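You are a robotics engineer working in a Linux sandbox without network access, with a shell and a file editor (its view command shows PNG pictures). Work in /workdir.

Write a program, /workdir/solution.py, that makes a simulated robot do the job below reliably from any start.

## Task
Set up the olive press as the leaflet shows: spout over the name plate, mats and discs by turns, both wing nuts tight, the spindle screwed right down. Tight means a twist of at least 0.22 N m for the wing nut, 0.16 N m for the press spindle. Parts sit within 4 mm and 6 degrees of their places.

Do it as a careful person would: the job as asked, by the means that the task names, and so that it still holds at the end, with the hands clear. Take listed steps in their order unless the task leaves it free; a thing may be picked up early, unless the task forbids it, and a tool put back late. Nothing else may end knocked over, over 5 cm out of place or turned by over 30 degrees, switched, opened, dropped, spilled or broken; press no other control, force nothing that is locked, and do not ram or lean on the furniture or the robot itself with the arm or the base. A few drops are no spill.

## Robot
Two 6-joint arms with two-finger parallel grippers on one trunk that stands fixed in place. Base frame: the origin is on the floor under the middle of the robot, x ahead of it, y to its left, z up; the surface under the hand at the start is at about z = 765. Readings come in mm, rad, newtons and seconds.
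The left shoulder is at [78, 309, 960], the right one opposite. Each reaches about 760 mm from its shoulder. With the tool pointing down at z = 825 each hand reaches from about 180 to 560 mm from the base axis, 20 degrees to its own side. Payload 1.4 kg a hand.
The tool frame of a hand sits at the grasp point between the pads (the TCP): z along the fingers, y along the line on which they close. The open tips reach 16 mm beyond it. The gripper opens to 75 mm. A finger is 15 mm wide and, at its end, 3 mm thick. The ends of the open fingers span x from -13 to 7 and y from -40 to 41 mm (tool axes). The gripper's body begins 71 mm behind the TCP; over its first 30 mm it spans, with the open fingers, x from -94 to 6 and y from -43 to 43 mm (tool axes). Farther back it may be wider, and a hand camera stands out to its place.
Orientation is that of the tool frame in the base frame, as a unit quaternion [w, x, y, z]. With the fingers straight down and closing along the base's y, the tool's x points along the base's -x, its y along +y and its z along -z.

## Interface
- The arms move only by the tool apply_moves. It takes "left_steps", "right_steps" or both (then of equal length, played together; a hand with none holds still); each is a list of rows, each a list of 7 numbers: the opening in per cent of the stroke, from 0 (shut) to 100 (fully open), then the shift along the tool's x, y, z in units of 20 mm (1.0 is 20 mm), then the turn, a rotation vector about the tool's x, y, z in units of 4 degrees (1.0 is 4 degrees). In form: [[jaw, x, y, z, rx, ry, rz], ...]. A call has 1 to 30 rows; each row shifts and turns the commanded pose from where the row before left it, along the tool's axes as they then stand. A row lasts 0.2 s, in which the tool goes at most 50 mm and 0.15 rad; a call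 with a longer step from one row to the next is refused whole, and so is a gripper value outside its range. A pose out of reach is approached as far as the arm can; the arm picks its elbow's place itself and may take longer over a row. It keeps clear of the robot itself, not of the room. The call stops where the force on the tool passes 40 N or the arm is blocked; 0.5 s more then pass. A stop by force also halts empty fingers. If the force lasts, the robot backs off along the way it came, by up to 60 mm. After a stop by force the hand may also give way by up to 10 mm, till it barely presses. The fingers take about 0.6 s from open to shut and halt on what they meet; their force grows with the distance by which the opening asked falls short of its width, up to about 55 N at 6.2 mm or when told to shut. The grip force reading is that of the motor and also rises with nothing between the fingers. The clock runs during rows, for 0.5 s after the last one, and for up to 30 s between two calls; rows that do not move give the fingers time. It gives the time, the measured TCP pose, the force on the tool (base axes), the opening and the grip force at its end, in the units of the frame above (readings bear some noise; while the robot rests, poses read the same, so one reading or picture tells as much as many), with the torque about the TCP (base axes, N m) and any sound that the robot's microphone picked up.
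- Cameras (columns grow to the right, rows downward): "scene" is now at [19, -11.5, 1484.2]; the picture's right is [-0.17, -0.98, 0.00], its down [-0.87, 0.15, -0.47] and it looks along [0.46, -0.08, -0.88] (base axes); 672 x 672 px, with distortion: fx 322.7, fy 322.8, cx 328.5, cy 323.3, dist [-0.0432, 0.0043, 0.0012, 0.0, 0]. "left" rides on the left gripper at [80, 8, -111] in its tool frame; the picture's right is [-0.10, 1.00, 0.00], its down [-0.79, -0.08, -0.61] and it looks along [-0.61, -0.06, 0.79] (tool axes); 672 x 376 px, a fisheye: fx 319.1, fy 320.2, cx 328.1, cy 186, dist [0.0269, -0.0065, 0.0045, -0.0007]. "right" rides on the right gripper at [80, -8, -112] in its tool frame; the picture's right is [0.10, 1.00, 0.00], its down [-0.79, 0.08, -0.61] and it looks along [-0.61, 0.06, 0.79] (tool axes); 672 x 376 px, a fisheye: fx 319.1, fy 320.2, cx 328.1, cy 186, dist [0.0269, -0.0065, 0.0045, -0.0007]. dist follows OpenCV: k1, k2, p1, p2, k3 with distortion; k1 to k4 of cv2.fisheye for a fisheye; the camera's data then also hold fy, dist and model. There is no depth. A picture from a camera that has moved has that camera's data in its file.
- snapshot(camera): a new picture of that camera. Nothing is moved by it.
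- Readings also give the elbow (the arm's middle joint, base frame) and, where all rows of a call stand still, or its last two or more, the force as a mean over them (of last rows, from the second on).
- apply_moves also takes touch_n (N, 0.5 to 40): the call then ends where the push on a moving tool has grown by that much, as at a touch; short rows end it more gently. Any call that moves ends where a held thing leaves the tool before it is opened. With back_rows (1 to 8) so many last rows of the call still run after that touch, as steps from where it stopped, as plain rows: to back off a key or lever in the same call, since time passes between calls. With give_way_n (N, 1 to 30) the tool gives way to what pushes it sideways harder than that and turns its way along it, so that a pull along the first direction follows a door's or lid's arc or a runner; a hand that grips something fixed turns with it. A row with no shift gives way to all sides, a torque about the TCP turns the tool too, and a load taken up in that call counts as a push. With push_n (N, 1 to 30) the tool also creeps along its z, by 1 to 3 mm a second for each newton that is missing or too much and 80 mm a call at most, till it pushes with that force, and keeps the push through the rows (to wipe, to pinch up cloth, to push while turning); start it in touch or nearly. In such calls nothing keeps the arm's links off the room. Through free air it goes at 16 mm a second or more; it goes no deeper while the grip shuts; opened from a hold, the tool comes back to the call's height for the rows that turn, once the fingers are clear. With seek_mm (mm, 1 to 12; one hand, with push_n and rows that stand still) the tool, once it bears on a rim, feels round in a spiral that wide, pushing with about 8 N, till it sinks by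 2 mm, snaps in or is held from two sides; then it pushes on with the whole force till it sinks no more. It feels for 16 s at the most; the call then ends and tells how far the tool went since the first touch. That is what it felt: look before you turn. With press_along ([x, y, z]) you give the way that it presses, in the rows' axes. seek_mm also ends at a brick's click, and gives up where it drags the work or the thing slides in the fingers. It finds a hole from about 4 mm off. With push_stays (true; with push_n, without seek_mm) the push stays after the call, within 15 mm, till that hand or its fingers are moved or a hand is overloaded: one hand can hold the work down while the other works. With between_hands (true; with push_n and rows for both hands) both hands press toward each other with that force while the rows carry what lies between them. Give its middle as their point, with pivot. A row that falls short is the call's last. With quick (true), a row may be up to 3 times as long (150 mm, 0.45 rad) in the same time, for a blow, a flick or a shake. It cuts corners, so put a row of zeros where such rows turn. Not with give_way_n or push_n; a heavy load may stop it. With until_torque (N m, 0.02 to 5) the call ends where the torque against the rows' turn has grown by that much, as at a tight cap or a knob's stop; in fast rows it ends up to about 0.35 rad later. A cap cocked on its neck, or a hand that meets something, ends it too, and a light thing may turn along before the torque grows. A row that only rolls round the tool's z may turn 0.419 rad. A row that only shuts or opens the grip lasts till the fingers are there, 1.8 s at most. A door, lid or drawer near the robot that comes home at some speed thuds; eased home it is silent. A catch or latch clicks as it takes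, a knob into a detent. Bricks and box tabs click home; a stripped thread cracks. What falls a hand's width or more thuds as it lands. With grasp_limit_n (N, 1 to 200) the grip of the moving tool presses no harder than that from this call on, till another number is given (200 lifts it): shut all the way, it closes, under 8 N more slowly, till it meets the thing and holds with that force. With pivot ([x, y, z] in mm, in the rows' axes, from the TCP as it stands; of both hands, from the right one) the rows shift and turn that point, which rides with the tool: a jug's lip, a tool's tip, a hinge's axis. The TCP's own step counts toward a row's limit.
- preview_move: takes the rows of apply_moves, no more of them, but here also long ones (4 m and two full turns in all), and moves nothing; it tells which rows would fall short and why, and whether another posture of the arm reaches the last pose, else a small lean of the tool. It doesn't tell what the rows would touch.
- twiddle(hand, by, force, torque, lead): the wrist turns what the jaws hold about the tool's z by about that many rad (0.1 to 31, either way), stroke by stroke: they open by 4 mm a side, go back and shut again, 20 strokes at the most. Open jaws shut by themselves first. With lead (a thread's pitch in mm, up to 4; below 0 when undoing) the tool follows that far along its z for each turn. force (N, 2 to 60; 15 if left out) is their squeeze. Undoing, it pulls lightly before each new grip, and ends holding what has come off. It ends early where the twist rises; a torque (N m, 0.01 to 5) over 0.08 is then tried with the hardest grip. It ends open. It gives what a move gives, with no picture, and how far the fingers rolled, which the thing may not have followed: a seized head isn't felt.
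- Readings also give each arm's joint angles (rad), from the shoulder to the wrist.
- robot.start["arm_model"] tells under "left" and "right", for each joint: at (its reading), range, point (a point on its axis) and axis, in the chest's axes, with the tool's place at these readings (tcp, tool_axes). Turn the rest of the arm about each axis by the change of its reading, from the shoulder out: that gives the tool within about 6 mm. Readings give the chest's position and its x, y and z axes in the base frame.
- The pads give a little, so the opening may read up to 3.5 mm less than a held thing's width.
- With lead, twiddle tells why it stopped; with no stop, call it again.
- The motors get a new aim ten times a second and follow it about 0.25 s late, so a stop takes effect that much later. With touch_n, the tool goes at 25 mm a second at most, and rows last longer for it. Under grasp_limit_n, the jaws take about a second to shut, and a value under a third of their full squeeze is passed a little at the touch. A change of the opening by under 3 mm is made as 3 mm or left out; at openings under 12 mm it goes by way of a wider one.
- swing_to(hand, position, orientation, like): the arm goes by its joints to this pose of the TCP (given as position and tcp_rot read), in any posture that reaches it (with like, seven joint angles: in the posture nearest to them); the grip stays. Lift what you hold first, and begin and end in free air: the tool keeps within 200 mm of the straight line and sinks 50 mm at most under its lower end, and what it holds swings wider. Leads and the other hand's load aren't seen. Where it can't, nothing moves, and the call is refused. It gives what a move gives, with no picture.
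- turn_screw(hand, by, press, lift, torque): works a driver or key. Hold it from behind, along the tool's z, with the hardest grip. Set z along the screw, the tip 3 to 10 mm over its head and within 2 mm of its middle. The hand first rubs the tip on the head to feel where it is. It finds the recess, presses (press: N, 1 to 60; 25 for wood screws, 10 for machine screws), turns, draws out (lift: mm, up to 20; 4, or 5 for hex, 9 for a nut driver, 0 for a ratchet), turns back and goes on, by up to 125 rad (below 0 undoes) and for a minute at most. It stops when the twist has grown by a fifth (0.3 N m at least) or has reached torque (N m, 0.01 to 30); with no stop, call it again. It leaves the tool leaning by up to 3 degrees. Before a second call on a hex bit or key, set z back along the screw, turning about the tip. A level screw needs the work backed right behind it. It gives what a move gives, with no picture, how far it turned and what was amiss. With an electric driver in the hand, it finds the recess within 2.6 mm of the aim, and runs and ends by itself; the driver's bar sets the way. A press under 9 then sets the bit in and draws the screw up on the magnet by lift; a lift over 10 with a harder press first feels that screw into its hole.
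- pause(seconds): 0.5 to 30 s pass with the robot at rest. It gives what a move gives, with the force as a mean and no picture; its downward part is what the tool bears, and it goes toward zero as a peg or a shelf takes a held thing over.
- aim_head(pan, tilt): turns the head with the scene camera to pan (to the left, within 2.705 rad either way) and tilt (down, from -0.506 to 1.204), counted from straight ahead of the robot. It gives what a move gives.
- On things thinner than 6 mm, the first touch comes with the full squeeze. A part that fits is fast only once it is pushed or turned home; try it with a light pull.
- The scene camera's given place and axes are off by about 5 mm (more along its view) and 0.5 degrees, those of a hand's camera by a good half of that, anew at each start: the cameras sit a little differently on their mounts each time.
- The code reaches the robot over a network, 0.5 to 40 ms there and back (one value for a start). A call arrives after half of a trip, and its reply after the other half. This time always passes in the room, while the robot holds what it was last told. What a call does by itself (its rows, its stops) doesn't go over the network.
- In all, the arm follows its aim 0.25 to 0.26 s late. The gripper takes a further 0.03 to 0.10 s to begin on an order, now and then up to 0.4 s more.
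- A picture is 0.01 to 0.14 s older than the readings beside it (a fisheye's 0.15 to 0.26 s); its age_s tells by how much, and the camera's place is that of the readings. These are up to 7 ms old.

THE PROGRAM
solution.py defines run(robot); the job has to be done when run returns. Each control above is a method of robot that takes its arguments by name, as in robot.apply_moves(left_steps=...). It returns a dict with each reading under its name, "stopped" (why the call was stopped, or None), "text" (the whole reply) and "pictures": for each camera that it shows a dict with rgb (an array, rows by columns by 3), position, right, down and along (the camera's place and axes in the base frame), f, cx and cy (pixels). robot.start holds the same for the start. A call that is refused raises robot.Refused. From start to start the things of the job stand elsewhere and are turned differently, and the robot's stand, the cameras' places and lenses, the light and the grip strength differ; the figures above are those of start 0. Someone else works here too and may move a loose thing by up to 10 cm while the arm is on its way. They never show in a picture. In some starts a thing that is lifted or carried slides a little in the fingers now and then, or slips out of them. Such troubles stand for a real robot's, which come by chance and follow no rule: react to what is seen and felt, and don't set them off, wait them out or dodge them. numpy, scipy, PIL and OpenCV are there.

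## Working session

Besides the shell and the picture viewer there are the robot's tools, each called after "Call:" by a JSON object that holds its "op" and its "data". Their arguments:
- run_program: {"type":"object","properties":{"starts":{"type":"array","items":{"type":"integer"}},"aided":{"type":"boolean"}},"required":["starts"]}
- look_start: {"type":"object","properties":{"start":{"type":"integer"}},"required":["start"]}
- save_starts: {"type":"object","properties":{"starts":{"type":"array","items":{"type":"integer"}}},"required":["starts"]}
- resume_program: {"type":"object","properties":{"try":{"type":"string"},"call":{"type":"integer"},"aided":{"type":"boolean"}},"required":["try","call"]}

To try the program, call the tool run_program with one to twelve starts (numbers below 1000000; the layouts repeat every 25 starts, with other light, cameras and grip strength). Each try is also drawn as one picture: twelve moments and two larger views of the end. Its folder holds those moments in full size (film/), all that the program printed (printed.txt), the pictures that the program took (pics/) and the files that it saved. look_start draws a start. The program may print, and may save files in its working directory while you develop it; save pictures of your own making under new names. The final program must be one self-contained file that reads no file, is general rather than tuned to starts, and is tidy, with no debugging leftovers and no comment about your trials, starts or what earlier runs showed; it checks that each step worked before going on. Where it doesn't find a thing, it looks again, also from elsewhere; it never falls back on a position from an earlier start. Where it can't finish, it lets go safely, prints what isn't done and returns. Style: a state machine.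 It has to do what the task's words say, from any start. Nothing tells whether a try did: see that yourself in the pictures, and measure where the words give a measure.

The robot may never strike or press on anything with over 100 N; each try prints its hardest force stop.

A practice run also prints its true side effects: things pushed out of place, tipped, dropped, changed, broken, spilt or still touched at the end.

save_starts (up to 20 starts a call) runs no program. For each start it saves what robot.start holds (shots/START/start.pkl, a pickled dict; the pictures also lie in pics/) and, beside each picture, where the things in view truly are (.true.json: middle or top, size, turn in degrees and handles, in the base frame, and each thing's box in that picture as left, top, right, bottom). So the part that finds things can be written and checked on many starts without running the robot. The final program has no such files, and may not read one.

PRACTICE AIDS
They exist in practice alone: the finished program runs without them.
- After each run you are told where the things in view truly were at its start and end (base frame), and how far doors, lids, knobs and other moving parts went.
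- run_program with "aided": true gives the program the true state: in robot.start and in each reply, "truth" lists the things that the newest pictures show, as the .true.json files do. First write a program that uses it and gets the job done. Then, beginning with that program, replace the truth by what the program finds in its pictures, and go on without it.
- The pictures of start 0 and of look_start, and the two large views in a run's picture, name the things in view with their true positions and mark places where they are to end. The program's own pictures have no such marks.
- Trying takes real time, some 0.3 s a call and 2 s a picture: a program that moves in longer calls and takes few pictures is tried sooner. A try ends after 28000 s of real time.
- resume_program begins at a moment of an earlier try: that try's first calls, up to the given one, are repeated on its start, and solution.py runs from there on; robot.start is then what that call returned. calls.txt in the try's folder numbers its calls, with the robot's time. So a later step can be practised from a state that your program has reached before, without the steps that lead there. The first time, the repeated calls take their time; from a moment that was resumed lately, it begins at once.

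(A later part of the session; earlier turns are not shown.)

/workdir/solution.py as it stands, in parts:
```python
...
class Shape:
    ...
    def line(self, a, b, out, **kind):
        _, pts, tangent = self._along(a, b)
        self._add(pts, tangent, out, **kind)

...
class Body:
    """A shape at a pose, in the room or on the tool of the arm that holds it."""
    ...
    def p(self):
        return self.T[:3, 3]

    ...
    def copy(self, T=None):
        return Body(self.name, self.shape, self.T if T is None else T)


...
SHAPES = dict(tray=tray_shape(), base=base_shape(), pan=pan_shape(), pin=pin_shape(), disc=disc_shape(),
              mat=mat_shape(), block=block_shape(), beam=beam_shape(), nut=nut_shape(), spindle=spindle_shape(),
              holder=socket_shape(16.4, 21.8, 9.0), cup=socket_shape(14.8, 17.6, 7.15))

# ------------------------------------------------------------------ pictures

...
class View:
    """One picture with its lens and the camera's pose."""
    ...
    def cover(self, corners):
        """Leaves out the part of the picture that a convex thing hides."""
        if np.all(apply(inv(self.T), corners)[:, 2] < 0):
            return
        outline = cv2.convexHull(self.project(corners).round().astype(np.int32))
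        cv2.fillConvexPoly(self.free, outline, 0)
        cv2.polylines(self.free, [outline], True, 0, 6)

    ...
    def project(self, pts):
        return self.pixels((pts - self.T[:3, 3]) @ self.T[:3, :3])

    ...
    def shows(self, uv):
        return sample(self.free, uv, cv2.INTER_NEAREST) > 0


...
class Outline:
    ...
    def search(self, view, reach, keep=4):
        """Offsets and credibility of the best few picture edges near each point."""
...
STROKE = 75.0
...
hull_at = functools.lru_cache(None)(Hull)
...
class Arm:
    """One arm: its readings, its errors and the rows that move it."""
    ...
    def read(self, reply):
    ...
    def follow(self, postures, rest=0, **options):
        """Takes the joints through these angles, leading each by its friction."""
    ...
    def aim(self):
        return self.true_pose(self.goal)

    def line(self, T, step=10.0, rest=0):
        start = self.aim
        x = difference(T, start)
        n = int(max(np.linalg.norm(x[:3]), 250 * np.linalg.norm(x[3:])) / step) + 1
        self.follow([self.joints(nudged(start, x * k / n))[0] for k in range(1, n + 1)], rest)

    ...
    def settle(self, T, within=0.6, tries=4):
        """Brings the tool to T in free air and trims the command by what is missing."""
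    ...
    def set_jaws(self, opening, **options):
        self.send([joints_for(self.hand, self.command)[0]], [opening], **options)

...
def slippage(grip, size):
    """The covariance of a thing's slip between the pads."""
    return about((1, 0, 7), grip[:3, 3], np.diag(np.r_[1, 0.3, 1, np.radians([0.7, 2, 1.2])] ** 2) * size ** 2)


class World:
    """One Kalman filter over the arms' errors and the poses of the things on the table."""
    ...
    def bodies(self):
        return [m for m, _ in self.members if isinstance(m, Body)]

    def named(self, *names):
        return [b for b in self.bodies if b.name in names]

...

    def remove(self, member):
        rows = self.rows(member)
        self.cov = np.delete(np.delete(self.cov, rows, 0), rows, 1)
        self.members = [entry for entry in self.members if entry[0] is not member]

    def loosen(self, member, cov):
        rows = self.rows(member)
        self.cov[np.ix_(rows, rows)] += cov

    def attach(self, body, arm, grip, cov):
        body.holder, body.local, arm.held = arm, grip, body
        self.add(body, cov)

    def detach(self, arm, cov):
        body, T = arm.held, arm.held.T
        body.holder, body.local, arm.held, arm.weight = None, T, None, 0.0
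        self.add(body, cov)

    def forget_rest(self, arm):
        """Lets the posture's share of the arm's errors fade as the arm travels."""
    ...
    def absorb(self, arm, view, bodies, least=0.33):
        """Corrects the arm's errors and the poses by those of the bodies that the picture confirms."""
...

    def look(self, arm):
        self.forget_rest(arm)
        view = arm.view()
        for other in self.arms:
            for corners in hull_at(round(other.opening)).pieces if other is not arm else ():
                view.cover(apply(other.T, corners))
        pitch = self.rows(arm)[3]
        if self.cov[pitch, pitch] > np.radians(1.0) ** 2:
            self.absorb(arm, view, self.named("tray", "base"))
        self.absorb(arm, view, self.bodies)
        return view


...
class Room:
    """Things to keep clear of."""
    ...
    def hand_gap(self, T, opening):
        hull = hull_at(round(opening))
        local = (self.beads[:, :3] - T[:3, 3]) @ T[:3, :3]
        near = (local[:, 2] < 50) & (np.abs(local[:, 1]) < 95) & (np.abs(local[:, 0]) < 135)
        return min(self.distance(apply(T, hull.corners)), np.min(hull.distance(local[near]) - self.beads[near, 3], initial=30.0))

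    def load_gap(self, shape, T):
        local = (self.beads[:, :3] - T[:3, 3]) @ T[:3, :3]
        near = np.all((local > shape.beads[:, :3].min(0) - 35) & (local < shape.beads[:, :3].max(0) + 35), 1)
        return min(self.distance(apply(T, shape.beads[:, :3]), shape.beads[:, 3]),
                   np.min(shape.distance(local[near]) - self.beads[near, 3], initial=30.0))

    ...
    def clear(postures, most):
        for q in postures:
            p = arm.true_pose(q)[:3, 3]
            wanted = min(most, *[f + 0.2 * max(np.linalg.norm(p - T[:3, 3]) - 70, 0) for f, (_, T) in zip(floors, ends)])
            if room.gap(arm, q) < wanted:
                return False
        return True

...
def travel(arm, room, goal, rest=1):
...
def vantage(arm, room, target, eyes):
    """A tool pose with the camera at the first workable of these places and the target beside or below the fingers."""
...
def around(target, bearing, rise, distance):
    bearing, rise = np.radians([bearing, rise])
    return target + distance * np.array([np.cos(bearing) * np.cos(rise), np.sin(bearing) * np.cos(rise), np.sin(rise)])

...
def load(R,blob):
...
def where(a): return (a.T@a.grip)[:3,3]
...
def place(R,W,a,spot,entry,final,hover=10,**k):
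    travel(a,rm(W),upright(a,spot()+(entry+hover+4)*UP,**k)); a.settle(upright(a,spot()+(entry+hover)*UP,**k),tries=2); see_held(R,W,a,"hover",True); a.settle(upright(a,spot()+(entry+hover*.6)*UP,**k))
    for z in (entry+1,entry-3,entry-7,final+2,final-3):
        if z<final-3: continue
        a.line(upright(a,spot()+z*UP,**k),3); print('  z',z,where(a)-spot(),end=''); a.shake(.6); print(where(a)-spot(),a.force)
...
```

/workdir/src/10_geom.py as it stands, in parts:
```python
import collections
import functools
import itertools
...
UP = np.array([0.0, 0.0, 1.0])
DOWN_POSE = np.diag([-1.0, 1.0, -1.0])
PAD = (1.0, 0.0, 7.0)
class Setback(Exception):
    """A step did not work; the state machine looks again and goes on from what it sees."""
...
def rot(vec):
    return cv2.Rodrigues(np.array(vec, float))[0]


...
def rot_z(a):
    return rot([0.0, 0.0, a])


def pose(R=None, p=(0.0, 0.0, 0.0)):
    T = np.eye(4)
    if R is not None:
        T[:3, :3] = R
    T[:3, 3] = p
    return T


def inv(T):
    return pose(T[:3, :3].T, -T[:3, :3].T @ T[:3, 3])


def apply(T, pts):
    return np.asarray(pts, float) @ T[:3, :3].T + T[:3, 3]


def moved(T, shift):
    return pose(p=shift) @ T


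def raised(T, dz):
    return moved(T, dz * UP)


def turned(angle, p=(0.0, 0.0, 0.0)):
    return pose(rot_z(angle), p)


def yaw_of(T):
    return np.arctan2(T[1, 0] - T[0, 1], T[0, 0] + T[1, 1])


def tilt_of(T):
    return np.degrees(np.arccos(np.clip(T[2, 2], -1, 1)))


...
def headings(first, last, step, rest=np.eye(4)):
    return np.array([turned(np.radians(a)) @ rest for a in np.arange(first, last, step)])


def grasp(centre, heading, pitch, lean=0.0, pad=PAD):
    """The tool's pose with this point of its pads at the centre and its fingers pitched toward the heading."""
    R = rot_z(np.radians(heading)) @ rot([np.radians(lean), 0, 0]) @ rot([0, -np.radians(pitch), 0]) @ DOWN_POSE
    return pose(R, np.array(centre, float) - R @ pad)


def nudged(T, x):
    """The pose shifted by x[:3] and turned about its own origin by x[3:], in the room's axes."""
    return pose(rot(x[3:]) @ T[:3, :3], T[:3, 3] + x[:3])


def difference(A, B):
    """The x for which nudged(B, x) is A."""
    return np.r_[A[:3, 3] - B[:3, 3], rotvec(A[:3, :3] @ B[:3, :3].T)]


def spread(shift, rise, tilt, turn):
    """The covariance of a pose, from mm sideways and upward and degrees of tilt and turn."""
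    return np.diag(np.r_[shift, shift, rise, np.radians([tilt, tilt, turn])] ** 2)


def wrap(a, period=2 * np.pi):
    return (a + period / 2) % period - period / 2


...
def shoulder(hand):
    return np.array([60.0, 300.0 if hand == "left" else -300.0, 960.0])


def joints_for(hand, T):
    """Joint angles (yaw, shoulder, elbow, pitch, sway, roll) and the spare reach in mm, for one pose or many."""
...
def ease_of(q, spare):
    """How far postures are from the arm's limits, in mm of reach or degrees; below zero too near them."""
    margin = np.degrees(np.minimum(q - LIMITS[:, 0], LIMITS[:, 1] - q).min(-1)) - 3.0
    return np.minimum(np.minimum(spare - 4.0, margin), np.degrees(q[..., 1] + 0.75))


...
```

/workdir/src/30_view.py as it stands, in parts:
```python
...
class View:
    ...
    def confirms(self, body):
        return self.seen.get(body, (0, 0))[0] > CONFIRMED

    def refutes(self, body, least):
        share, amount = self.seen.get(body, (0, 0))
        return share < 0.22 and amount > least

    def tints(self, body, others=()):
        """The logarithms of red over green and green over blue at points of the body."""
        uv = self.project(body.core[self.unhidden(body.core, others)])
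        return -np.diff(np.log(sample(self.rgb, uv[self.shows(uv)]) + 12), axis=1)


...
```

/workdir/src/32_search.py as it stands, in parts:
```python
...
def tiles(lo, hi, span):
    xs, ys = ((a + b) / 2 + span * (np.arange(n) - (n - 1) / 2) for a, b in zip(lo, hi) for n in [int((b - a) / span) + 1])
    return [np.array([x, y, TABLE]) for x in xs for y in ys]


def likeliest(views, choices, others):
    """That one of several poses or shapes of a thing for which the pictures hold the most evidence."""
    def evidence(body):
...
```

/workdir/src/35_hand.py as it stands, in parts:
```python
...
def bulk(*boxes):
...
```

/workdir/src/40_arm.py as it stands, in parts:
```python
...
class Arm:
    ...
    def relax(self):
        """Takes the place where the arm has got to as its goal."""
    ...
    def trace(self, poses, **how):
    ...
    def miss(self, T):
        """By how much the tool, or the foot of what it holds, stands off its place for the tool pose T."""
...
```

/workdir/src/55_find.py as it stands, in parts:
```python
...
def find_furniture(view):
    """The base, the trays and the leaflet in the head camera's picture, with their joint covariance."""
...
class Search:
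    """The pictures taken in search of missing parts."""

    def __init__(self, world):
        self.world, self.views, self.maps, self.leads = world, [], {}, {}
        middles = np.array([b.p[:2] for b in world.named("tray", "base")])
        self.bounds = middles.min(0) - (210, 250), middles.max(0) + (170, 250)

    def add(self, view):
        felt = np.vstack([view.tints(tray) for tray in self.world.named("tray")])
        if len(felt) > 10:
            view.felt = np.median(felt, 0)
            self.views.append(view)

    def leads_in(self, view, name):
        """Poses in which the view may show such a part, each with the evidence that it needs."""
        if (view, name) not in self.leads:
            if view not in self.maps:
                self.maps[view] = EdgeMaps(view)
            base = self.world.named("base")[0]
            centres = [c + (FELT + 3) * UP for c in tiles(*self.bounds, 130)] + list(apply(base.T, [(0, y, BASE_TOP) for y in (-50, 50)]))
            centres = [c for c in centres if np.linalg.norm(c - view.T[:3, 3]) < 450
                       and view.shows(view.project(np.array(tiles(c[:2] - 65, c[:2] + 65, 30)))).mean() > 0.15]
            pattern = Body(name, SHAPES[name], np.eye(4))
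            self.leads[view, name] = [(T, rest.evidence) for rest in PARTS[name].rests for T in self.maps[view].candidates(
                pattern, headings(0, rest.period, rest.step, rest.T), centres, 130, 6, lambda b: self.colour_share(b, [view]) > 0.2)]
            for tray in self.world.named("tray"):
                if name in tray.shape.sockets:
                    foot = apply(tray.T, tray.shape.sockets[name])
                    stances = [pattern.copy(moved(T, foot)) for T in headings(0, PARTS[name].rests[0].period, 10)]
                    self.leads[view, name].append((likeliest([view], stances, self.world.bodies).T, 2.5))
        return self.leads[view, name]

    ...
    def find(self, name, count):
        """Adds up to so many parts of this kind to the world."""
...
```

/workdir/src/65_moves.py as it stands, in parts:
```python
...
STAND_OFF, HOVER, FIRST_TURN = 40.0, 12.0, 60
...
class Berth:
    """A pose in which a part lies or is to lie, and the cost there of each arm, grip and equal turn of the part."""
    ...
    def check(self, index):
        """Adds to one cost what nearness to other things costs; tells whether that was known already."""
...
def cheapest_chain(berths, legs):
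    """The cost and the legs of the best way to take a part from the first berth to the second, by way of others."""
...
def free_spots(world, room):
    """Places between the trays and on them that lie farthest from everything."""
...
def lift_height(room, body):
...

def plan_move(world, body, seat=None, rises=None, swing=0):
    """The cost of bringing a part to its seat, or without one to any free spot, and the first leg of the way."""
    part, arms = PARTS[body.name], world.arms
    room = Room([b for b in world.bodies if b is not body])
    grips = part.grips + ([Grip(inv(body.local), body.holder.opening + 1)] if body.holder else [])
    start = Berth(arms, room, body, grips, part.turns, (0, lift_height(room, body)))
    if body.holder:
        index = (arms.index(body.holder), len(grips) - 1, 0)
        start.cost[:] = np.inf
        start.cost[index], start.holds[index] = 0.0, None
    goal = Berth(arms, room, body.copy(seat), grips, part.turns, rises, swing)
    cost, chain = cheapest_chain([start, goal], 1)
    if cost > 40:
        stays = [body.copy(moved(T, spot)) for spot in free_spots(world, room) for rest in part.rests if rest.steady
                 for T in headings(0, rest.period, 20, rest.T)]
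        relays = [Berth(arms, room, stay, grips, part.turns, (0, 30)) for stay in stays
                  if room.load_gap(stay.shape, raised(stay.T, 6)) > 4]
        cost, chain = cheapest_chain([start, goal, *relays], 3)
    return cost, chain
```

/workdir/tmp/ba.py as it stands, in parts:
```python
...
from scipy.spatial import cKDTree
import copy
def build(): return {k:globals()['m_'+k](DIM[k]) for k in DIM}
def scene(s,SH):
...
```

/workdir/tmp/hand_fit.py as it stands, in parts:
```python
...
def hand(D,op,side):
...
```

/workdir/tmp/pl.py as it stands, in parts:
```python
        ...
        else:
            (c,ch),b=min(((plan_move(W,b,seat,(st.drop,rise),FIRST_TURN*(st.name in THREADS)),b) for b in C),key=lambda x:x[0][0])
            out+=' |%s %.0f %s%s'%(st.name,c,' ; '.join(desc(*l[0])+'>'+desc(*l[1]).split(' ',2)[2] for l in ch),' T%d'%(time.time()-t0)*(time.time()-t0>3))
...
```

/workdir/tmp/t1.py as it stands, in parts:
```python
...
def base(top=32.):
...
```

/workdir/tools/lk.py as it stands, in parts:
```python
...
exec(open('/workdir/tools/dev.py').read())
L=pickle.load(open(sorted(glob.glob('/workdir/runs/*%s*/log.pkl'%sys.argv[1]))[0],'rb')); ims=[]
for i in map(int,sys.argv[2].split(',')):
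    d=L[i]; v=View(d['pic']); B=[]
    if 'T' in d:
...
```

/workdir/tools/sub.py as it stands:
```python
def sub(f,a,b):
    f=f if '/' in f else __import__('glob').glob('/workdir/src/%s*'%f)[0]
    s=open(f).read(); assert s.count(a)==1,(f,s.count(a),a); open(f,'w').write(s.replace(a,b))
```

```bash
cd /workdir && python - <<'E'
exec(open('tools/sub.py').read())
s=open('src/65_moves.py').read()
s=s[:s.index('def plan_move')]+'''def plan_move(world, body, seat=None, rises=None):
    """The cost of bringing a part to its seat, or without one to a free spot, and the legs of the way."""
    part, arms = PARTS[body.name], world.arms
    room = Room([b for b in world.bodies if b is not body])
    grips = part.grips + ([Grip(inv(body.local), body.holder.opening + 2)] if body.holder else [])
    start = Berth(arms, room, body, grips, part.turns, (0, lift_height(room, body)))
    if body.holder:
        index = (arms.index(body.holder), len(grips) - 1, 0)
        start.cost[:] = np.inf
        start.cost[index], start.holds[index] = 0.0, None

    def relays():
        stays = [body.copy(moved(T, spot)) for spot in free_spots(world, room) for rest in part.rests if rest.steady
                 for T in headings(0, rest.period, 20, rest.T)]
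        return [Berth(arms, room, stay, grips, part.turns, (0, 30)) for stay in stays if room.load_gap(stay.shape, raised(stay.T, 6)) > 4]

    if seat is None:
        return min((cheapest_chain([start, relay], 1) for relay in relays()), key=lambda plan: plan[0], default=(np.inf, []))
    threaded = body.name in THREADS
    goal = Berth(arms, room, body.copy(seat), grips, ROUND if threaded else part.turns, rises, FIRST_TURN * threaded)
    cost, chain = cheapest_chain([start, goal], 1)
    return (cost, chain) if cost < 30 else cheapest_chain([start, goal, *relays()], 3)


def plan_stroke(berth, yaw, handicap):
    """The hold from which a nut or the spindle turns farthest clockwise, the turn that it starts at, and how far."""
    steps, best = len(ROUND), None
    firsts = [int(np.ceil(np.degrees(yaw) / 10)) + half for half in (0, steps // 2)]
    order = (np.array(firsts)[:, None] - np.arange(16)) % steps
    extra = np.array([[handicap(arm, grip) for grip in berth.grips] for arm in berth.arms])
    while not best:
        mean = np.cumsum(berth.cost[:, :, order], 3) / np.arange(1, 17)
        worth = 10.0 * np.arange(16) - 6 * mean - extra[:, :, None, None] - np.where(np.arange(16) < 3, np.inf, 0)
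        a, g, half, n = np.unravel_index(worth.argmax(), worth.shape)
        if worth.max() == -np.inf:
            raise Setback("no hold to turn the %s by" % berth.body.name)
        if all([berth.check((a, g, i)) for i in order[half, :n + 1]]):
            best = berth.holds[a, g, order[half, 0]]._replace(turn=TWOFOLD[half])
    return best, 10 * n - (-np.degrees(yaw)) % 10
'''
open('src/65_moves.py','w').write(s)
sub('55','''    def __init__(self, world):
        self.world, self.views, self.maps, self.leads = world, [], {}, {}
        middles = np.array([b.p[:2] for b in world.named("tray", "base")])
        self.bounds = middles.min(0) - (210, 250), middles.max(0) + (170, 250)

    def add(self, view):
        felt = np.vstack([view.tints(tray) for tray in self.world.named("tray")])
        if len(felt) > 10:
            view.felt = np.median(felt, 0)
            self.views.append(view)
''','''    def __init__(self, world, lost=()):
        self.world, self.lost, self.views, self.eyes, self.maps, self.leads = world, lost, [], [], {}, {}
        middles = np.array([b.p[:2] for b in world.named("tray", "base")])
        self.bounds = middles.min(0) - (210, 250), middles.max(0) + (170, 250)
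        self.ground = np.array(tiles(*self.bounds, 25))
        self.need = 0.1 + sum(np.exp(-np.sum((self.ground - b.p)[:, :2] ** 2, 1) / 140 ** 2) for b in lost or world.named("tray"))

    def covered(self, view):
        return view.shows(view.project(self.ground)) * np.clip(2.2 - np.linalg.norm(self.ground - view.T[:3, 3], axis=1) / 240, 0, 1)

    def add(self, view):
        self.need *= 1 - 0.6 * self.covered(view)
        self.eyes.append(view.T[:3, 3])
        felt = np.vstack([view.tints(tray) for tray in self.world.named("tray")])
        if len(felt) > 10:
            view.felt = np.median(felt, 0)
            self.views.append(view)

    def overlooks(self, sample_view):
        """Arms and tool poses over and between the trays, those first that show the most ground still to be searched."""
        middles = np.array([b.p[:2] for b in self.world.named("tray")])
        view, found = copy.copy(sample_view), []
        for arm, spot, heading, pitch in itertools.product(
                self.world.arms, tiles(middles.min(0) - (230, 120), middles.max(0) + (70, 120), 50), (-30, 0, 30), (0, 20)):
            T = grasp(spot + 165 * UP, heading, pitch)
            view.T = T @ arm.mount
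            if ease_of(*joints_for(arm.hand, T)) > 15 and all(np.linalg.norm(view.T[:3, 3] - eye) > 70 for eye in self.eyes):
                found.append((self.covered(view) @ self.need, arm, T))
        return [(arm, T) for _, arm, T in sorted(found, key=lambda f: -f[0])]
''')
sub('55','''            for tray in self.world.named("tray"):
                if name''','''            self.leads[view, name] += [(b.T, PARTS[name].rests[0].evidence) for b in self.lost if b.name == name]
            for tray in self.world.named("tray"):
                if name''')
sub('10','import functools','import copy\nimport functools')
sub('50','''    def remove(self, member):''','''    def add_all(self, bodies, cov):
        self.members += [(body, 6) for body in bodies]
        self.cov = block_diag(self.cov, cov)

    def remove(self, member):''')
sub('50','''    def look(self, arm):
        self.forget_rest(arm)
        view = arm.view()
        for other in self.arms:
            for corners in hull_at(round(other.opening)).pieces if other is not arm else ():
                view.cover(apply(other.T, corners))
''','''    def look(self, arm, body=None, poses=()):
        """Takes a picture and learns from it; a body that may be in any of some poses is first put in the likeliest."""
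        self.forget_rest(arm)
        view = arm.view()
        for other in self.arms:
            for corners in hull_at(round(other.opening)).pieces if other is not arm else ():
                view.cover(apply(other.T, corners))
        if len(poses) > 1:
            body.T = likeliest([view], [body.copy(T) for T in poses], [b for b in self.bodies if b is not body]).T
''')
sub('tmp/pl.py',",FIRST_TURN*(st.name in THREADS))",")")
E
cat > src/70_skills.py <<'E'


# ------------------------------------------------------------------ what the hands do

def twists(T, degrees):
    return [T @ turn for turn in headings(-degrees, degrees + 1, 8)]


def close_on(hold, T, squeeze):
    """Takes the open fingers from their stand-off to the tool pose T and shuts them on the part."""
    arm = hold.arm
    arm.settle(moved(T, 18 * hold.way), within=1.2, tries=2)
    arm.line(T, 4.0, shake=0.6)
    if np.linalg.norm(arm.miss(T)) > 1.5:
        arm.settle(T, within=1.2, tries=2)
    if np.linalg.norm(arm.miss(T)) > 4.5:
        raise Setback("something is in the fingers' way")
    arm.set_jaws(0, grasp_limit_n=squeeze)
    if not hold.grip.width - 6 < arm.opening < hold.grip.width + 3:
        raise Setback("the fingers shut to %.0f mm, not %.0f" % (arm.opening, hold.grip.width))


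def pose_in_fingers(arm, body, grip):
    """The part's pose on the tool once the pads have centred it and turned it square to them."""
    x = difference(inv(arm.T) @ body.T @ grip.T, np.eye(4))
    return nudged(np.eye(4), x * [1, 0, 1, 0, 1, 0]) @ inv(grip.T)


def let_go(arm, opening, way):
    arm.jaw = float(opening)
    arm.relax()
    arm.follow([arm.goal] * 4)
    if arm.opening < opening - 4:
        arm.follow([arm.goal] * 4)
    arm.line(moved(arm.aim, STAND_OFF * way), 5.0)


def wind(arm, axis, degrees, lead, step=5.0, **how):
    """Takes the tool clockwise round an upright axis and down along the thread."""
    start = moved(arm.aim, -axis)
    angles = np.linspace(0, degrees, int(abs(degrees) / step) + 2)[1:]
    arm.trace([turned(-np.radians(a), axis - UP * lead * a / 360) @ start for a in angles], **how)


def lower_into(arm, seated, mouth):
    """Lowers the held part from a mouth, given as a shift from the tool pose at its seat; tells whether it went down."""
    depth = mouth[2]
    for sunk in [3.0, *np.arange(7.0, depth - 2, 9.0), max(depth + 1, 7.0)]:
        shift = np.r_[mouth[:2] * np.clip((11 - sunk) / 8, 0, 1), depth - sunk]
        arm.line(moved(seated, shift), 3.0, shake=0.6)
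        if arm.miss(seated)[2] - max(shift[2], 0) > 3.3:
            arm.line(moved(seated, shift - 2 * UP), shake=1.0)
            if arm.miss(seated)[2] - max(shift[2], 0) > 3.3:
                return False
    return True


def start_thread(arm, lead):
    """Turns the held nut or spindle onto its thread; tells by a light pull whether it has caught."""
    wind(arm, arm.held.p, FIRST_TURN, lead, press=2.0, shake=0.6)
    arm.relax()
    before = arm.aim
    arm.line(raised(before, 7), 3.0, shake=0.6)
    caught = arm.miss(before)[2] < 3.5
    if caught:
        arm.line(before)
    return caught


def tighten(arm, axis, degrees, torque):
    """Turns on with the hardest grip; tells whether the twist was reached within that angle."""
    arm.set_jaws(0, grasp_limit_n=200)
    while degrees > 0 and arm.torque[2] < torque:
        step = np.clip(20 * (torque - arm.torque[2]), 2, 6)
        wind(arm, axis, step, 0, 2.0)
        degrees -= step
    return arm.torque[2] >= torque
E
cat > src/80_job.py <<'E'


# ------------------------------------------------------------------ the state machine

class Job:
    """Each state is a method that does one thing, checks it and returns the next state."""

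    def __init__(self, robot):
        self.robot = robot
        self.world = World([Arm(robot, "right"), Arm(robot, "left")])
        self.base, self.fitted = None, []
        self.part = self.hold = self.target = None
        self.search = self.view = self.strokes = None
        self.astray, self.snug = True, False
        self.setbacks = collections.Counter()

    def run(self):
        state = self.survey
        while state:
            try:
                state = state()
            except (Setback, self.robot.Refused) as trouble:
                print("Setback with the %s: %s." % (self.step.name, trouble))
                self.setbacks[len(self.fitted)] += 1
                state = self.recover if self.setbacks[len(self.fitted)] < 14 else self.finish

    # -------------------------------------------------------------- what the states share

    @property
    def step(self):
        return STEPS[len(self.fitted)]

    @property
    def seat(self):
        return self.base.T @ pose(p=(0, self.step.y, self.step.z))

    @property
    def receiver(self):
        return next(b for b in (self.base, *self.fitted) if b.name == self.step.onto)

    @property
    def mouth(self):
        """Where the part's foot enters, as a shift from its seat."""
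        return apply(self.receiver.T, (0, self.step.y, self.step.mouth)) - self.seat[:3, 3]

    def loose(self, *names):
        return [b for b in self.world.named(*names) if b not in self.fitted]

    def missing(self, name):
        return sum(step.name == name for step in STEPS) - len(self.world.named(name))

    def other(self, arm):
        return next(a for a in self.world.arms if a is not arm)

    def room(self, arm):
        return Room([b for b in self.world.bodies if b.holder is not arm] + self.other(arm).bulk())

    def park(self, arm):
        T = pose(DOWN_POSE, shoulder(arm.hand) * [1, 1.55, 1] + [195, 0, 30])
        if np.linalg.norm(arm.aim[:3, 3] - T[:3, 3]) > 40:
            travel(arm, self.room(arm), T)

    def go(self, arm, T):
        self.park(self.other(arm))
        travel(arm, self.room(arm), T)

    def look(self, arm, *doubt):
        self.view = self.world.look(arm, *doubt)
        if any(self.view.refutes(b, 80) for b in self.world.named("tray", "base")):
            self.astray = True
            raise Setback("the base or a tray is not where it was")
        return self.view

    def plan(self, body):
        return plan_move(self.world, body, self.seat, (self.step.drop, self.mouth[2] + HOVER))

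    def lose(self, body):
        """Forgets where a part is and begins a search round its last place."""
        if body.holder:
            self.world.detach(body.holder, np.eye(6))
        self.world.remove(body)
        self.search = Search(self.world, [body, body.copy(self.seat)])

    def watch(self, arm, slip=1.0):
        """Finds how the part lies in the fingers now."""
        body = arm.held
        if arm.opening < self.hold.grip.width - 8:
            raise Setback("it has slipped out of the fingers")
        self.world.loosen(body, slippage(arm.grip, slip))
        if not self.look(arm, body, twists(body.T, PARTS[body.name].twist * (slip > 1))).confirms(body):
            slips = [arm.T @ pose(rot([0, np.radians(a), 0]), np.add(PAD, (x, 0, z))) @ moved(arm.grip, np.negative(PAD))
                     for a in range(-40, 41, 10) for x in (-5, 0, 5) for z in (0, 5)]
            self.world.loosen(body, slippage(arm.grip, 3))
            if not self.look(arm, body, slips).confirms(body):
                raise Setback("it does not show between the fingers")

    def call_helper(self, arm):
        """Sets the other arm's camera to look at the mouth from the side."""
        helper, target = self.other(arm), self.seat[:3, 3] + self.mouth
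        side, room = np.sign(shoulder(helper.hand)[1]), self.room(helper)
        eyes = [around(target, side * bearing, rise, distance)
                for distance in (250, 300, 350) for bearing in (115, 130, 145) for rise in (20, 30, 42)]
        helper.set_jaws(STROKE)
        travel(helper, room, vantage(helper, room, target, eyes))
        return helper

    def unsettle(self):
        """Allows for what handling may have shifted on the press."""
        self.world.loosen(self.base, spread(0.3, 0, 0, 0.2))
        for body in self.fitted:
            self.world.loosen(body, spread(0.5, 0.2, 3.0 if body.name == "pin" else 0.4, 0.4))

    # -------------------------------------------------------------- states

    def survey(self):
        """Finds the base, the trays and the leaflet, and learns each arm's errors from pictures of its tray."""
        world = self.world
        for arm in world.arms:
            self.park(arm)
        for pan, tilt in ((-0.12, 1.05), (0.15, 0.9), (-0.4, 1.2)):
            self.robot.aim_head(pan=pan, tilt=tilt)
            found = find_furniture(View(self.robot.snapshot(camera="scene")["pictures"]["scene"]))
            if found:
                break
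        else:
            raise Setback("the base and the trays are not in view")
        mounted = self.fitted + [self.part] * bool(self.strokes)
        for body in world.bodies:
            if not body.holder:
                world.remove(body)
        world.add_all(*found)
        before, self.base, self.search, self.astray = self.base, world.named("base")[0], Search(world), False
        for arm, tray in zip(world.arms, sorted(world.named("tray"), key=lambda b: b.p[1])):
            side, views = np.sign(shoulder(arm.hand)[1]), []
            for x, y, z, heading in ((-170, 30, 170, 0), (-30, 70, 165, -15)):
                self.go(arm, grasp(tray.p + (x, side * y, z), side * heading, 0))
                views.append(world.look(arm))
            best = likeliest(views, [Body("tray", shape, tray.T @ turn) for shape in TRAYS for turn in TWOFOLD], [])
            tray.shape, tray.T = best.shape, best.T
            for view in views:
                world.absorb(arm, view, [tray]) if view is views[-1] else fit(view, [tray.copy()], block_diag(spread(2, 2, 0.5, 0.5), spread(1e-3, 1e-3, 1e-3, 1e-3)))
                self.search.add(view)
            self.view = views[-1]
        for body in mounted:
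            body.T = self.base.T @ inv(before.T) @ body.T
            world.add(body, spread(2, 0.5, 1, 2))
        return self.choose

    def choose(self):
        """Decides what comes next."""
        if len(self.fitted) == len(STEPS):
            return self.finish
        if self.astray:
            return self.survey
        if self.search:
            return self.locate
        if self.strokes:
            return self.screw
        if self.part and self.part.holder:
            return self.carry
        (_, legs), self.part = min(((self.plan(b), b) for b in self.loose(self.step.name)), key=lambda choice: choice[0][0])
        if not legs:
            self.lose(self.part)
            raise Setback("no grip takes it to its seat")
        self.hold = legs[0][0][1]
        return self.pick

    def locate(self):
        """Looks for the missing parts in the pictures so far, and takes one more from elsewhere."""
        for name in PARTS:
            self.search.find(name, self.missing(name))
        if not any(map(self.missing, PARTS)) or len(self.search.eyes) > 11:
            self.search = None
            self.astray = not self.loose(self.step.name)
            if self.astray:
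                raise Setback("it is nowhere to be seen")
            return self.choose
        for arm, T in self.search.overlooks(self.view):
            if not arm.held and Room(self.world.bodies).hand_gap(T, STROKE) > 25:
                self.go(arm, T)
                arm.set_jaws(STROKE)
                self.search.add(self.look(arm))
                return self.locate
        self.astray = True
        raise Setback("no place is left to look from")

    def pick(self):
        """Checks that the part still lies there, takes it and lifts it clear."""
        body, hold, arm, part = self.part, self.hold, self.hold.arm, PARTS[self.part.name]
        body.T = body.T @ hold.turn
        planned = body.T @ hold.grip.T
        arm.set_jaws(hold.opening)
        self.go(arm, moved(planned, STAND_OFF * hold.way))
        self.world.loosen(body, spread(2, 0.4, 1, 3))
        if not self.look(arm).confirms(body):
            self.lose(body)
            raise Setback("it is not where it was")
        x = difference(body.T @ hold.grip.T, planned)
        if np.linalg.norm(x[:3]) > 5 or np.degrees(np.linalg.norm(x[3:])) > 9:
            raise Setback("it lies otherwise than it seemed")
        rise = lift_height(Room([b for b in self.world.bodies if b is not body]), body)
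        close_on(hold, body.T @ hold.grip.T, part.squeeze)
        grip = pose_in_fingers(arm, body, hold.grip)
        self.world.attach(body, arm, grip, slippage(grip, 0.5))
        arm.weight = part.weight
        arm.relax()
        arm.line(raised(arm.aim, rise), 4.0, shake=0.3)
        self.watch(arm, 1.5)
        return self.carry

    def carry(self):
        """Brings the held part over its seat, or over a free spot where it can be gripped anew."""
        arm = self.part.holder
        _, legs = self.plan(self.part)
        legs = legs or plan_move(self.world, self.part)[1]
        if not legs:
            raise Setback("it cannot be put anywhere as it is held")
        berth, self.hold = legs[0][1]
        self.target = berth.body.T @ self.hold.turn
        self.go(arm, raised(self.target, berth.rises[1]) @ inv(arm.grip))
        self.watch(arm, 1.0)
        return self.fit if np.linalg.norm(berth.body.p - self.seat[:3, 3]) < 15 else self.set_down

    def set_down(self):
        arm = self.part.holder
        arm.line(raised(self.target, -1) @ inv(arm.grip), 3.0, shake=0.6)
        self.world.detach(arm, spread(2, 1.5, 4, 5))
        let_go(arm, self.hold.opening, self.hold.way)
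        if not self.look(arm).confirms(self.part):
            self.lose(self.part)
        return self.choose

    def fit(self):
        """Lines the part up with both cameras, lowers it onto its seat and lets it go."""
        body, arm, step = self.part, self.part.holder, self.step
        helper = self.call_helper(arm)
        self.unsettle()
        for attempt in range(9):
            self.look(helper)
            self.watch(arm, 0.5)
            seated = raised(self.seat, step.drop) @ self.hold.turn @ inv(arm.grip)
            mouth = self.mouth - step.drop * UP + rot_z(2.4 * attempt) @ [0.5 * np.sqrt(max(attempt - 1, 0)), 0, 0]
            if np.linalg.norm(arm.miss(moved(seated, mouth))[:2]) > 4 or not attempt:
                arm.settle(moved(seated, mouth + 6 * UP), 1.0, 2)
                continue
            arm.settle(moved(seated, mouth + 3 * UP), 0.4)
            if lower_into(arm, seated, mouth) and (body.name not in THREADS or start_thread(arm, THREADS[body.name].lead)):
                self.world.detach(arm, spread(1.5, 2, 2, 2))
                body.T = raised(body.T, -step.drop)
                let_go(arm, self.hold.opening, rot_z(yaw_of(arm.T @ inv(seated))) @ self.hold.way)
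                return self.inspect
            arm.line(raised(arm.aim, mouth[2] + 6 - (arm.aim - seated)[2, 3]), 4.0)
            arm.settle(moved(seated, mouth + 6 * UP), 1.0, 1)
            self.unsettle()
        raise Setback("it does not go onto the " + step.onto)

    def inspect(self):
        """Measures how the part sits."""
        body, arm = self.part, self.hold.arm
        self.unsettle()
        if body.name == "pin":
            body.T = self.seat
            self.world.add(body, spread(1, 1.5, 6, 1))
        views = [self.look(a) for a in (self.other(arm), arm)]
        if not any(view.confirms(body) for view in views):
            self.lose(body)
            raise Setback("it is not on its seat")
        off = inv(self.seat) @ body.T
        askew = abs(np.degrees(yaw_of(off))) if body.name == "pan" else 0
        if np.linalg.norm(off[:3, 3] * [1, 1, 0.8]) > 3.2 or max(askew, tilt_of(off) * (0.3 if body.name == "pin" else 0.7)) > 4:
            if body.name not in THREADS:
                raise Setback("it sits %.1f mm and %.1f degrees off" % (np.linalg.norm(off[:3, 3]), max(askew, tilt_of(off))))
        if body.name in THREADS:
            self.strokes, self.snug = 1, False
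        else:
            self.fitted.append(body)
        return self.choose

    def screw(self):
        """Gives the nut or the spindle one stroke, and tightens it once it has come down."""
        body, thread, world = self.part, THREADS[self.part.name], self.world
        lowest = body.copy(turned(0, self.seat[:3, 3] - thread.length * UP))
        body.T = turned(yaw_of(body.T), [*lowest.p[:2], body.p[2]])
        height = np.clip(body.p[2] - lowest.p[2], 0, thread.length)
        berth = Berth(world.arms, Room([b for b in world.bodies if b is not body]), lowest, thread.grips, ROUND, (max(height - 3, 0), height + 2))
        last = self.hold.arm
        self.hold, degrees = hold, _ = plan_stroke(berth, yaw_of(body.T), lambda arm, grip: 40 * (arm is not last) + 200 * (self.snug and not grip.firm))
        arm, planned = hold.arm, body.T @ hold.turn
        body.T = planned
        arm.set_jaws(hold.opening)
        self.go(arm, moved(planned @ hold.grip.T, STAND_OFF * hold.way))
        world.loosen(body, spread(0.4, 0.6, 0.3, 5))
        if not self.look(arm, body, twists(planned, 24)).confirms(body) and not self.look(arm, body, twists(planned, 88)).confirms(body):
            raise Setback("it does not show on its thread")
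        self.strokes += 1
        if self.strokes > 70:
            raise Setback("it does not come tight")
        behind = np.degrees(wrap(yaw_of(body.T) - yaw_of(planned)))
        if abs(behind) > 10:
            return self.screw
        body.T = turned(yaw_of(body.T), [*self.seat[:2, 3], body.p[2]])
        close_on(hold, body.T @ hold.grip.T, 22)
        arm.relax()
        before = arm.T
        try:
            wind(arm, body.p, degrees + behind, thread.lead, 3.0 if self.snug else 5.0, until_torque=0.2)
            self.snug = False
        except Interrupted:
            self.snug = True
        left = degrees + behind + np.degrees(yaw_of(arm.T @ inv(before)))
        tight = self.snug and hold.grip.firm and tighten(arm, body.p, left + 4, thread.torque)
        gone = turned(yaw_of(arm.T @ inv(before)))
        body.T = raised(body.T @ gone, thread.lead * yaw_of(gone) / (2 * np.pi))
        let_go(arm, hold.opening, gone[:3, :3] @ hold.way)
        if tight:
            self.strokes = None
            self.fitted.append(body)
        return self.choose

    def recover(self):
        """Opens the fingers unless they hold a part, and forgets parts that are no longer where they were."""
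        for arm in self.world.arms:
            if arm.held and arm.opening < self.hold.grip.width - 8:
                self.lose(arm.held)
            if not arm.held and arm.jaw == 0:
                arm.set_jaws(min(max(arm.opening + 10, self.hold.opening), STROKE))
        return self.choose

    def finish(self):
        """Puts down what is held, takes the hands clear and tells what is left undone."""
        for arm in self.world.arms:
            with contextlib.suppress(Setback, self.robot.Refused):
                for _, (berth, self.hold) in plan_move(self.world, arm.held)[1] if arm.held else ():
                    self.target = berth.body.T @ self.hold.turn
                    self.go(arm, raised(self.target, 30) @ inv(arm.grip))
                    self.set_down()
            with contextlib.suppress(Setback, self.robot.Refused):
                arm.set_jaws(max(arm.jaw, min(arm.opening + 10, STROKE)))
                if arm.held:
                    self.lose(arm.held)
                self.park(arm)
        undone = [step.name for step in STEPS[len(self.fitted):]]
        print("Not done: %s." % ", ".join(undone) if undone else "The press is set up.")


def run(robot):
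    Job(robot).run()
E
sed -i 's/^import copy$/import contextlib\nimport copy/' src/10_geom.py
cat > tmp/harness.py <<'E'


# ===== DEV HARNESS =====
import pickle, time, traceback, io, base64, zlib, sys
np.set_printoptions(precision=1,suppress=True,linewidth=190)
U6=np.array([1,1,1,57.3,57.3,57.3])
NAMES={'press part tray':'tray','olive press base':'base','oil pan':'pan','centre pin':'pin','steel disc':'disc','filled olive mat':'mat','pressing block':'block','cross beam':'beam','wing nut':'nut','press spindle':'spindle'}
G_=globals()
class Rec:
    def __init__(s,r): s.r=r; s.start=r.start; s.Refused=r.Refused; s.log=[]; s.last=r.start; s.n=0; s.truth=None; s.trace=open('trace.txt','w',buffering=1)
    def apply_moves(s,**k):
        s.n+=1; s.last=L=s.r.apply_moves(**k); h='left' if 'left_steps' in k else 'right'
        s.trace.write('%d %s %s rows%d %s pos%s open %.1f grip %.0f F%s tz %.2f\n'%(s.n,h[0],'<'.join(f.name for f in traceback.extract_stack()[-3:-8:-1] if f.name not in('follow','trace','w','run')),len(k[h+'_steps']),{a:b for a,b in k.items() if 'steps' not in a} or '',L[h+'_position'],L[h+'_opening'],L[h+'_gripper_force'],L[h+'_wrist_force'],L[h+'_ft_torque'][2]))
        if L['stopped']: print('  STOP',s.n,L['stopped'][:130])
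        for l in L['text'].split('\n'):
            if 'sound' in l or 'heard' in l: print('  SOUND',s.n,l)
        return L
    def aim_head(s,**k): s.n+=1; return s.r.aim_head(**k)
    def snapshot(s,camera):
        r=s.r.snapshot(camera=camera); s.n+=1; s.truth=r.get('truth'); p=dict(r['pictures'][camera]); p['rgb']=cv2.imencode('.webp',np.asarray(p['rgb'],np.uint8),[cv2.IMWRITE_WEBP_QUALITY,101 if LOSSLESS else 95])[1]
        s.log.append(dict(pic=p,cam=camera,n=s.n,truth=s.truth)); return r
LOSSLESS=True
def table_():
    d={id(v):('g',k) for k,v in G_.items() if isinstance(v,(type,Shape)) and getattr(v,'__module__',None) in(Body.__module__,Grip.__module__)}
    d.update({id(v):('s',k) for k,v in SHAPES.items()}); d.update({id(v):('t',k) for k,v in enumerate(TRAYS)}); return d
def freeze(job):
    tb=table_()
    class P(pickle.Pickler):
        def persistent_id(s,o): return ('r',0) if o is job.robot else ('n',0) if isinstance(o,View) else tb.get(id(o))
    f=io.BytesIO(); P(f).dump(job.__dict__); return zlib.compress(f.getvalue())
def thaw(blob,robot):
    class U(pickle.Unpickler):
        def persistent_load(s,i): return robot if i[0]=='r' else None if i[0]=='n' else {'g':G_,'s':SHAPES,'t':TRAYS}[i[0]][i[1]]
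    job=Job.__new__(Job); job.__dict__.update(U(io.BytesIO(zlib.decompress(blob))).load()); return job
class Halt(BaseException): pass
def truth_of(R,b,base=None):
    T=[t for t in R.truth or [] if NAMES.get(t['name'])==b.name]
    if not T: return ''
    t=min(T,key=lambda t:np.linalg.norm(t['centre']-b.p)); return 'TRUE %s z%s y%d t%d'%(t['centre'][:2],t['foot_top_z'][0],t['yaw'],t['tilt'])
def at(b): return '%s y%.0f t%.1f'%(b.p,np.degrees(yaw_of(b.T)),tilt_of(b.T))
def instrument(R,states):
    t0=time.time()
    def wrap_(owner,name,after=None,before=None):
        f=getattr(owner,name) if owner else G_[name]
        def w(*a,**k):
            c=before(*a) if before else None
            r=f(*a,**k)
            if after: after(r,c,*a)
            return r
        w.__name__=name
        setattr(owner,name,w) if owner else G_.__setitem__(name,w)
    for n in('survey','choose','locate','pick','carry','set_down','fit','inspect','screw','recover','finish'):
        def before(job,n=n):
            if not job.search: states[R.n,n]=freeze(job)
            if len(job.fitted)>=G_.get('UNTIL',99) or (G_.get('SURVEY') and n=='choose' and not job.search): raise Halt
            if n=='choose': return
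            x=''
            if n in('pick','fit','set_down'):
                h=job.hold; T=job.part.T@h.turn@h.grip.T if n=='pick' else h.arm.T; z=T[:3,2]; x='%s w%d o%d p%.0f h%.0f'%(h.arm.hand,h.grip.width,h.opening,np.degrees(np.arccos(-z[2])),np.degrees(np.arctan2(z[1],z[0])))
            print('%d %ds %s %s %s'%(R.n,time.time()-t0,n.upper(),job.step.name if len(job.fitted)<12 else '',x))
        wrap_(Job,n,before=before)
    def looked(v,c,W,arm,*a):
        R.log[-1].update(T=v.T,tool=arm.T,free=np.packbits(v.free),bodies=[(b.name,b.T) for b in W.bodies],seen=[(b.name,*s) for b,s in v.seen.items()])
        b=R.job.part; f=lambda b:'%s %.2f/%d'%(b.name,*v.seen.get(b,(0,0)))
        bad=' LOW '+','.join(f(x) for x in v.seen if v.refutes(x,25)) if any(v.refutes(x,25) for x in v.seen) else ''
        if b and b in W.bodies and c is not None: print('  [%d]%s %s d%s %s %s%s'%(len(R.log)-1,arm.hand[0],f(b),difference(b.T,c)*U6,at(b),truth_of(R,b),bad))
        else: print('  [%d]%s'%(len(R.log)-1,arm.hand[0]),*[f(x) for x in W.named('tray','base')],bad)
    wrap_(World,'look',looked,lambda W,*a:R.job.part.T if R.job.part else None)
    wrap_(Search,'find',lambda r,c,S,k,n:[print('  found',b.name,at(b)) for b in S.world.bodies[c:]],lambda S,*a:len(S.world.bodies))
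    wrap_(None,'close_on',lambda r,c,h,T,s:print('  closed %.1f miss %s'%(h.arm.opening,h.arm.miss(T))))
    wrap_(None,'lower_into',lambda r,c,arm,S,m:print('  lower',r,'mouth',m,'from',c,'to',arm.miss(S)),lambda arm,S,m:arm.miss(moved(S,m)))
    wrap_(None,'start_thread',lambda r,c,arm,*a:print('  thread',r,at(arm.held)))
    wrap_(None,'wind',lambda r,c,arm,ax,d,*a:print('  wind %s %.0f tz %.2f open %.1f'%(arm.hand[0],d,arm.torque[2],arm.opening)))
def run(robot):
    R=Rec(robot); states={}; instrument(R,states); out=sys.stdout
    with open('log.txt','w',buffering=1) as f, contextlib.redirect_stdout(f):
        try:
            if 'BLOB' in G_:
                R.job=job=thaw(base64.b64decode(BLOB),R); R.n=RESUME[0]; job.view=job.world.arms[0].view() if 0 else View(VIEWPIC(robot)); first=[getattr(job,RESUME[1])]; sv=job.survey
                job.survey=lambda:(job.__dict__.pop('survey'),first[0])[1]
            else: R.job=job=Job(R)
            job.run()
        except Halt: pass
        except Exception: traceback.print_exc(file=f)
    pickle.dump(R.log,open('log.pkl','wb')); pickle.dump(states,open('states.pkl','wb'))
def VIEWPIC(robot): return dict(rgb=np.zeros((376,672,3)),f=319,cx=328,cy=186,model='fisheye',dist=[.027,0,0,0],right=[1,0,0],down=[0,1,0],along=[0,0,1],position=[0,0,0])
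E
cat > tools/b.py <<'E'
# b.py [final] [UNTIL=n] [SURVEY=1] [RUN call [state]] : build solution.py
import sys,glob,pickle,base64
A=sys.argv[1:]; s=''.join(open(f).read() for f in sorted(glob.glob('/workdir/src/*.py')))
if 'final' not in A:
    s+=open('/workdir/tmp/harness.py').read()+''.join(a+'\n' for a in A if '=' in a); A=[a for a in A if '=' not in a]
    if A:
        d=sorted(glob.glob('/workdir/runs/*%s*/'%A[0]))[-1]; S=pickle.load(open(d+'states.pkl','rb')); k=[k for k in S if k[0]==int(A[1]) and (len(A)<3 or k[1]==A[2])][0]
        s+='RESUME=%r\nBLOB=%r\n'%(k,base64.b64encode(S[k]).decode()); print(d,k)
compile(s,'s','exec'); open('/workdir/solution.py','w').write(s)
E
python - <<'E'
exec(open('/workdir/tools/sub.py').read())
sub('/workdir/tools/lk.py',"d=L[i]; v=View(d['pic']); B=[]","d=L[i]; v=View(dict(d['pic'],rgb=cv2.imdecode(d['pic']['rgb'],1))); B=[]")
sub('/workdir/tools/lk.py',"[0],'rb'","[-1],'rb'")
E
python tools/b.py UNTIL=4
```

```text
(no output)
```

Call:
{"op": "run_program", "data": {"starts": [10], "aided": true}}

```text
start 10: the program ran to its end; ended at 1129 s after 562 calls; force stops 0; side effects: none; picture: runs/020_start10/film.png
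truly, at the start (base frame, mm): olive press base middle [511.0, -60.0, 846.0], turned -90.0 degrees; oil pan middle [336.0, 235.0, 783.0], turned -24.0 degrees; centre pin middle [327.0, 129.0, 809.0], turned -94.0 degrees; steel disc middle [517.0, 122.0, 787.0], turned -94.0 degrees; filled olive mat middle [417.0, 128.0, 791.0], turned -94.0 degrees; steel disc middle [434.0, 227.0, 787.0], turned -94.0 degrees; filled olive mat middle [529.0, 221.0, 791.0], turned -94.0 degrees; filled olive mat middle [426.0, -238.0, 791.0], turned -91.0 degrees; cross beam middle [340.0, -330.0, 791.0], turned -81.0 degrees; pressing block middle [529.0, -357.0, 786.0], turned -91.0 degrees; wing nut middle [415.0, -316.0, 784.0], turned -21.0 degrees; wing nut middle [419.0, -397.0, 784.0], turned -126.0 degrees; press spindle middle [531.0, -250.0, 803.0], turned -81.0 degrees; press part tray middle [430.0, -308.0, 780.0], turned -91.0 degrees; press part tray middle [427.0, 193.0, 778.0], turned -94.0 degrees; wire napkin holder middle [630.0, 545.0, 811.0], turned 166.0 degrees
truly, at the end (base frame, mm): olive press base middle [511.0, -60.0, 846.0], turned -90.0 degrees; oil pan middle [497.0, -61.0, 807.0], turned -88.0 degrees; centre pin middle [512.0, -60.0, 837.0], turned -123.0 degrees; steel disc middle [517.0, 122.0, 787.0], turned -94.0 degrees; filled olive mat middle [417.0, 128.0, 791.0], turned -94.0 degrees; steel disc middle [470.0, -6.0, 811.0], turned -73.0 degrees; filled olive mat middle [529.0, 221.0, 791.0], turned -94.0 degrees; filled olive mat middle [512.0, -61.0, 817.0], turned -102.0 degrees; cross beam middle [340.0, -330.0, 791.0], turned -81.0 degrees; pressing block middle [529.0, -357.0, 786.0], turned -91.0 degrees; wing nut middle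 [415.0, -316.0, 784.0], turned -21.0 degrees; wing nut middle [419.0, -397.0, 784.0], turned -126.0 degrees; press spindle middle [531.0, -250.0, 803.0], turned -81.0 degrees; press part tray middle [430.0, -308.0, 780.0], turned -91.0 degrees; press part tray middle [427.0, 193.0, 778.0], turned -94.0 degrees; wire napkin holder middle [630.0, 545.0, 811.0], turned 166.0 degrees
```

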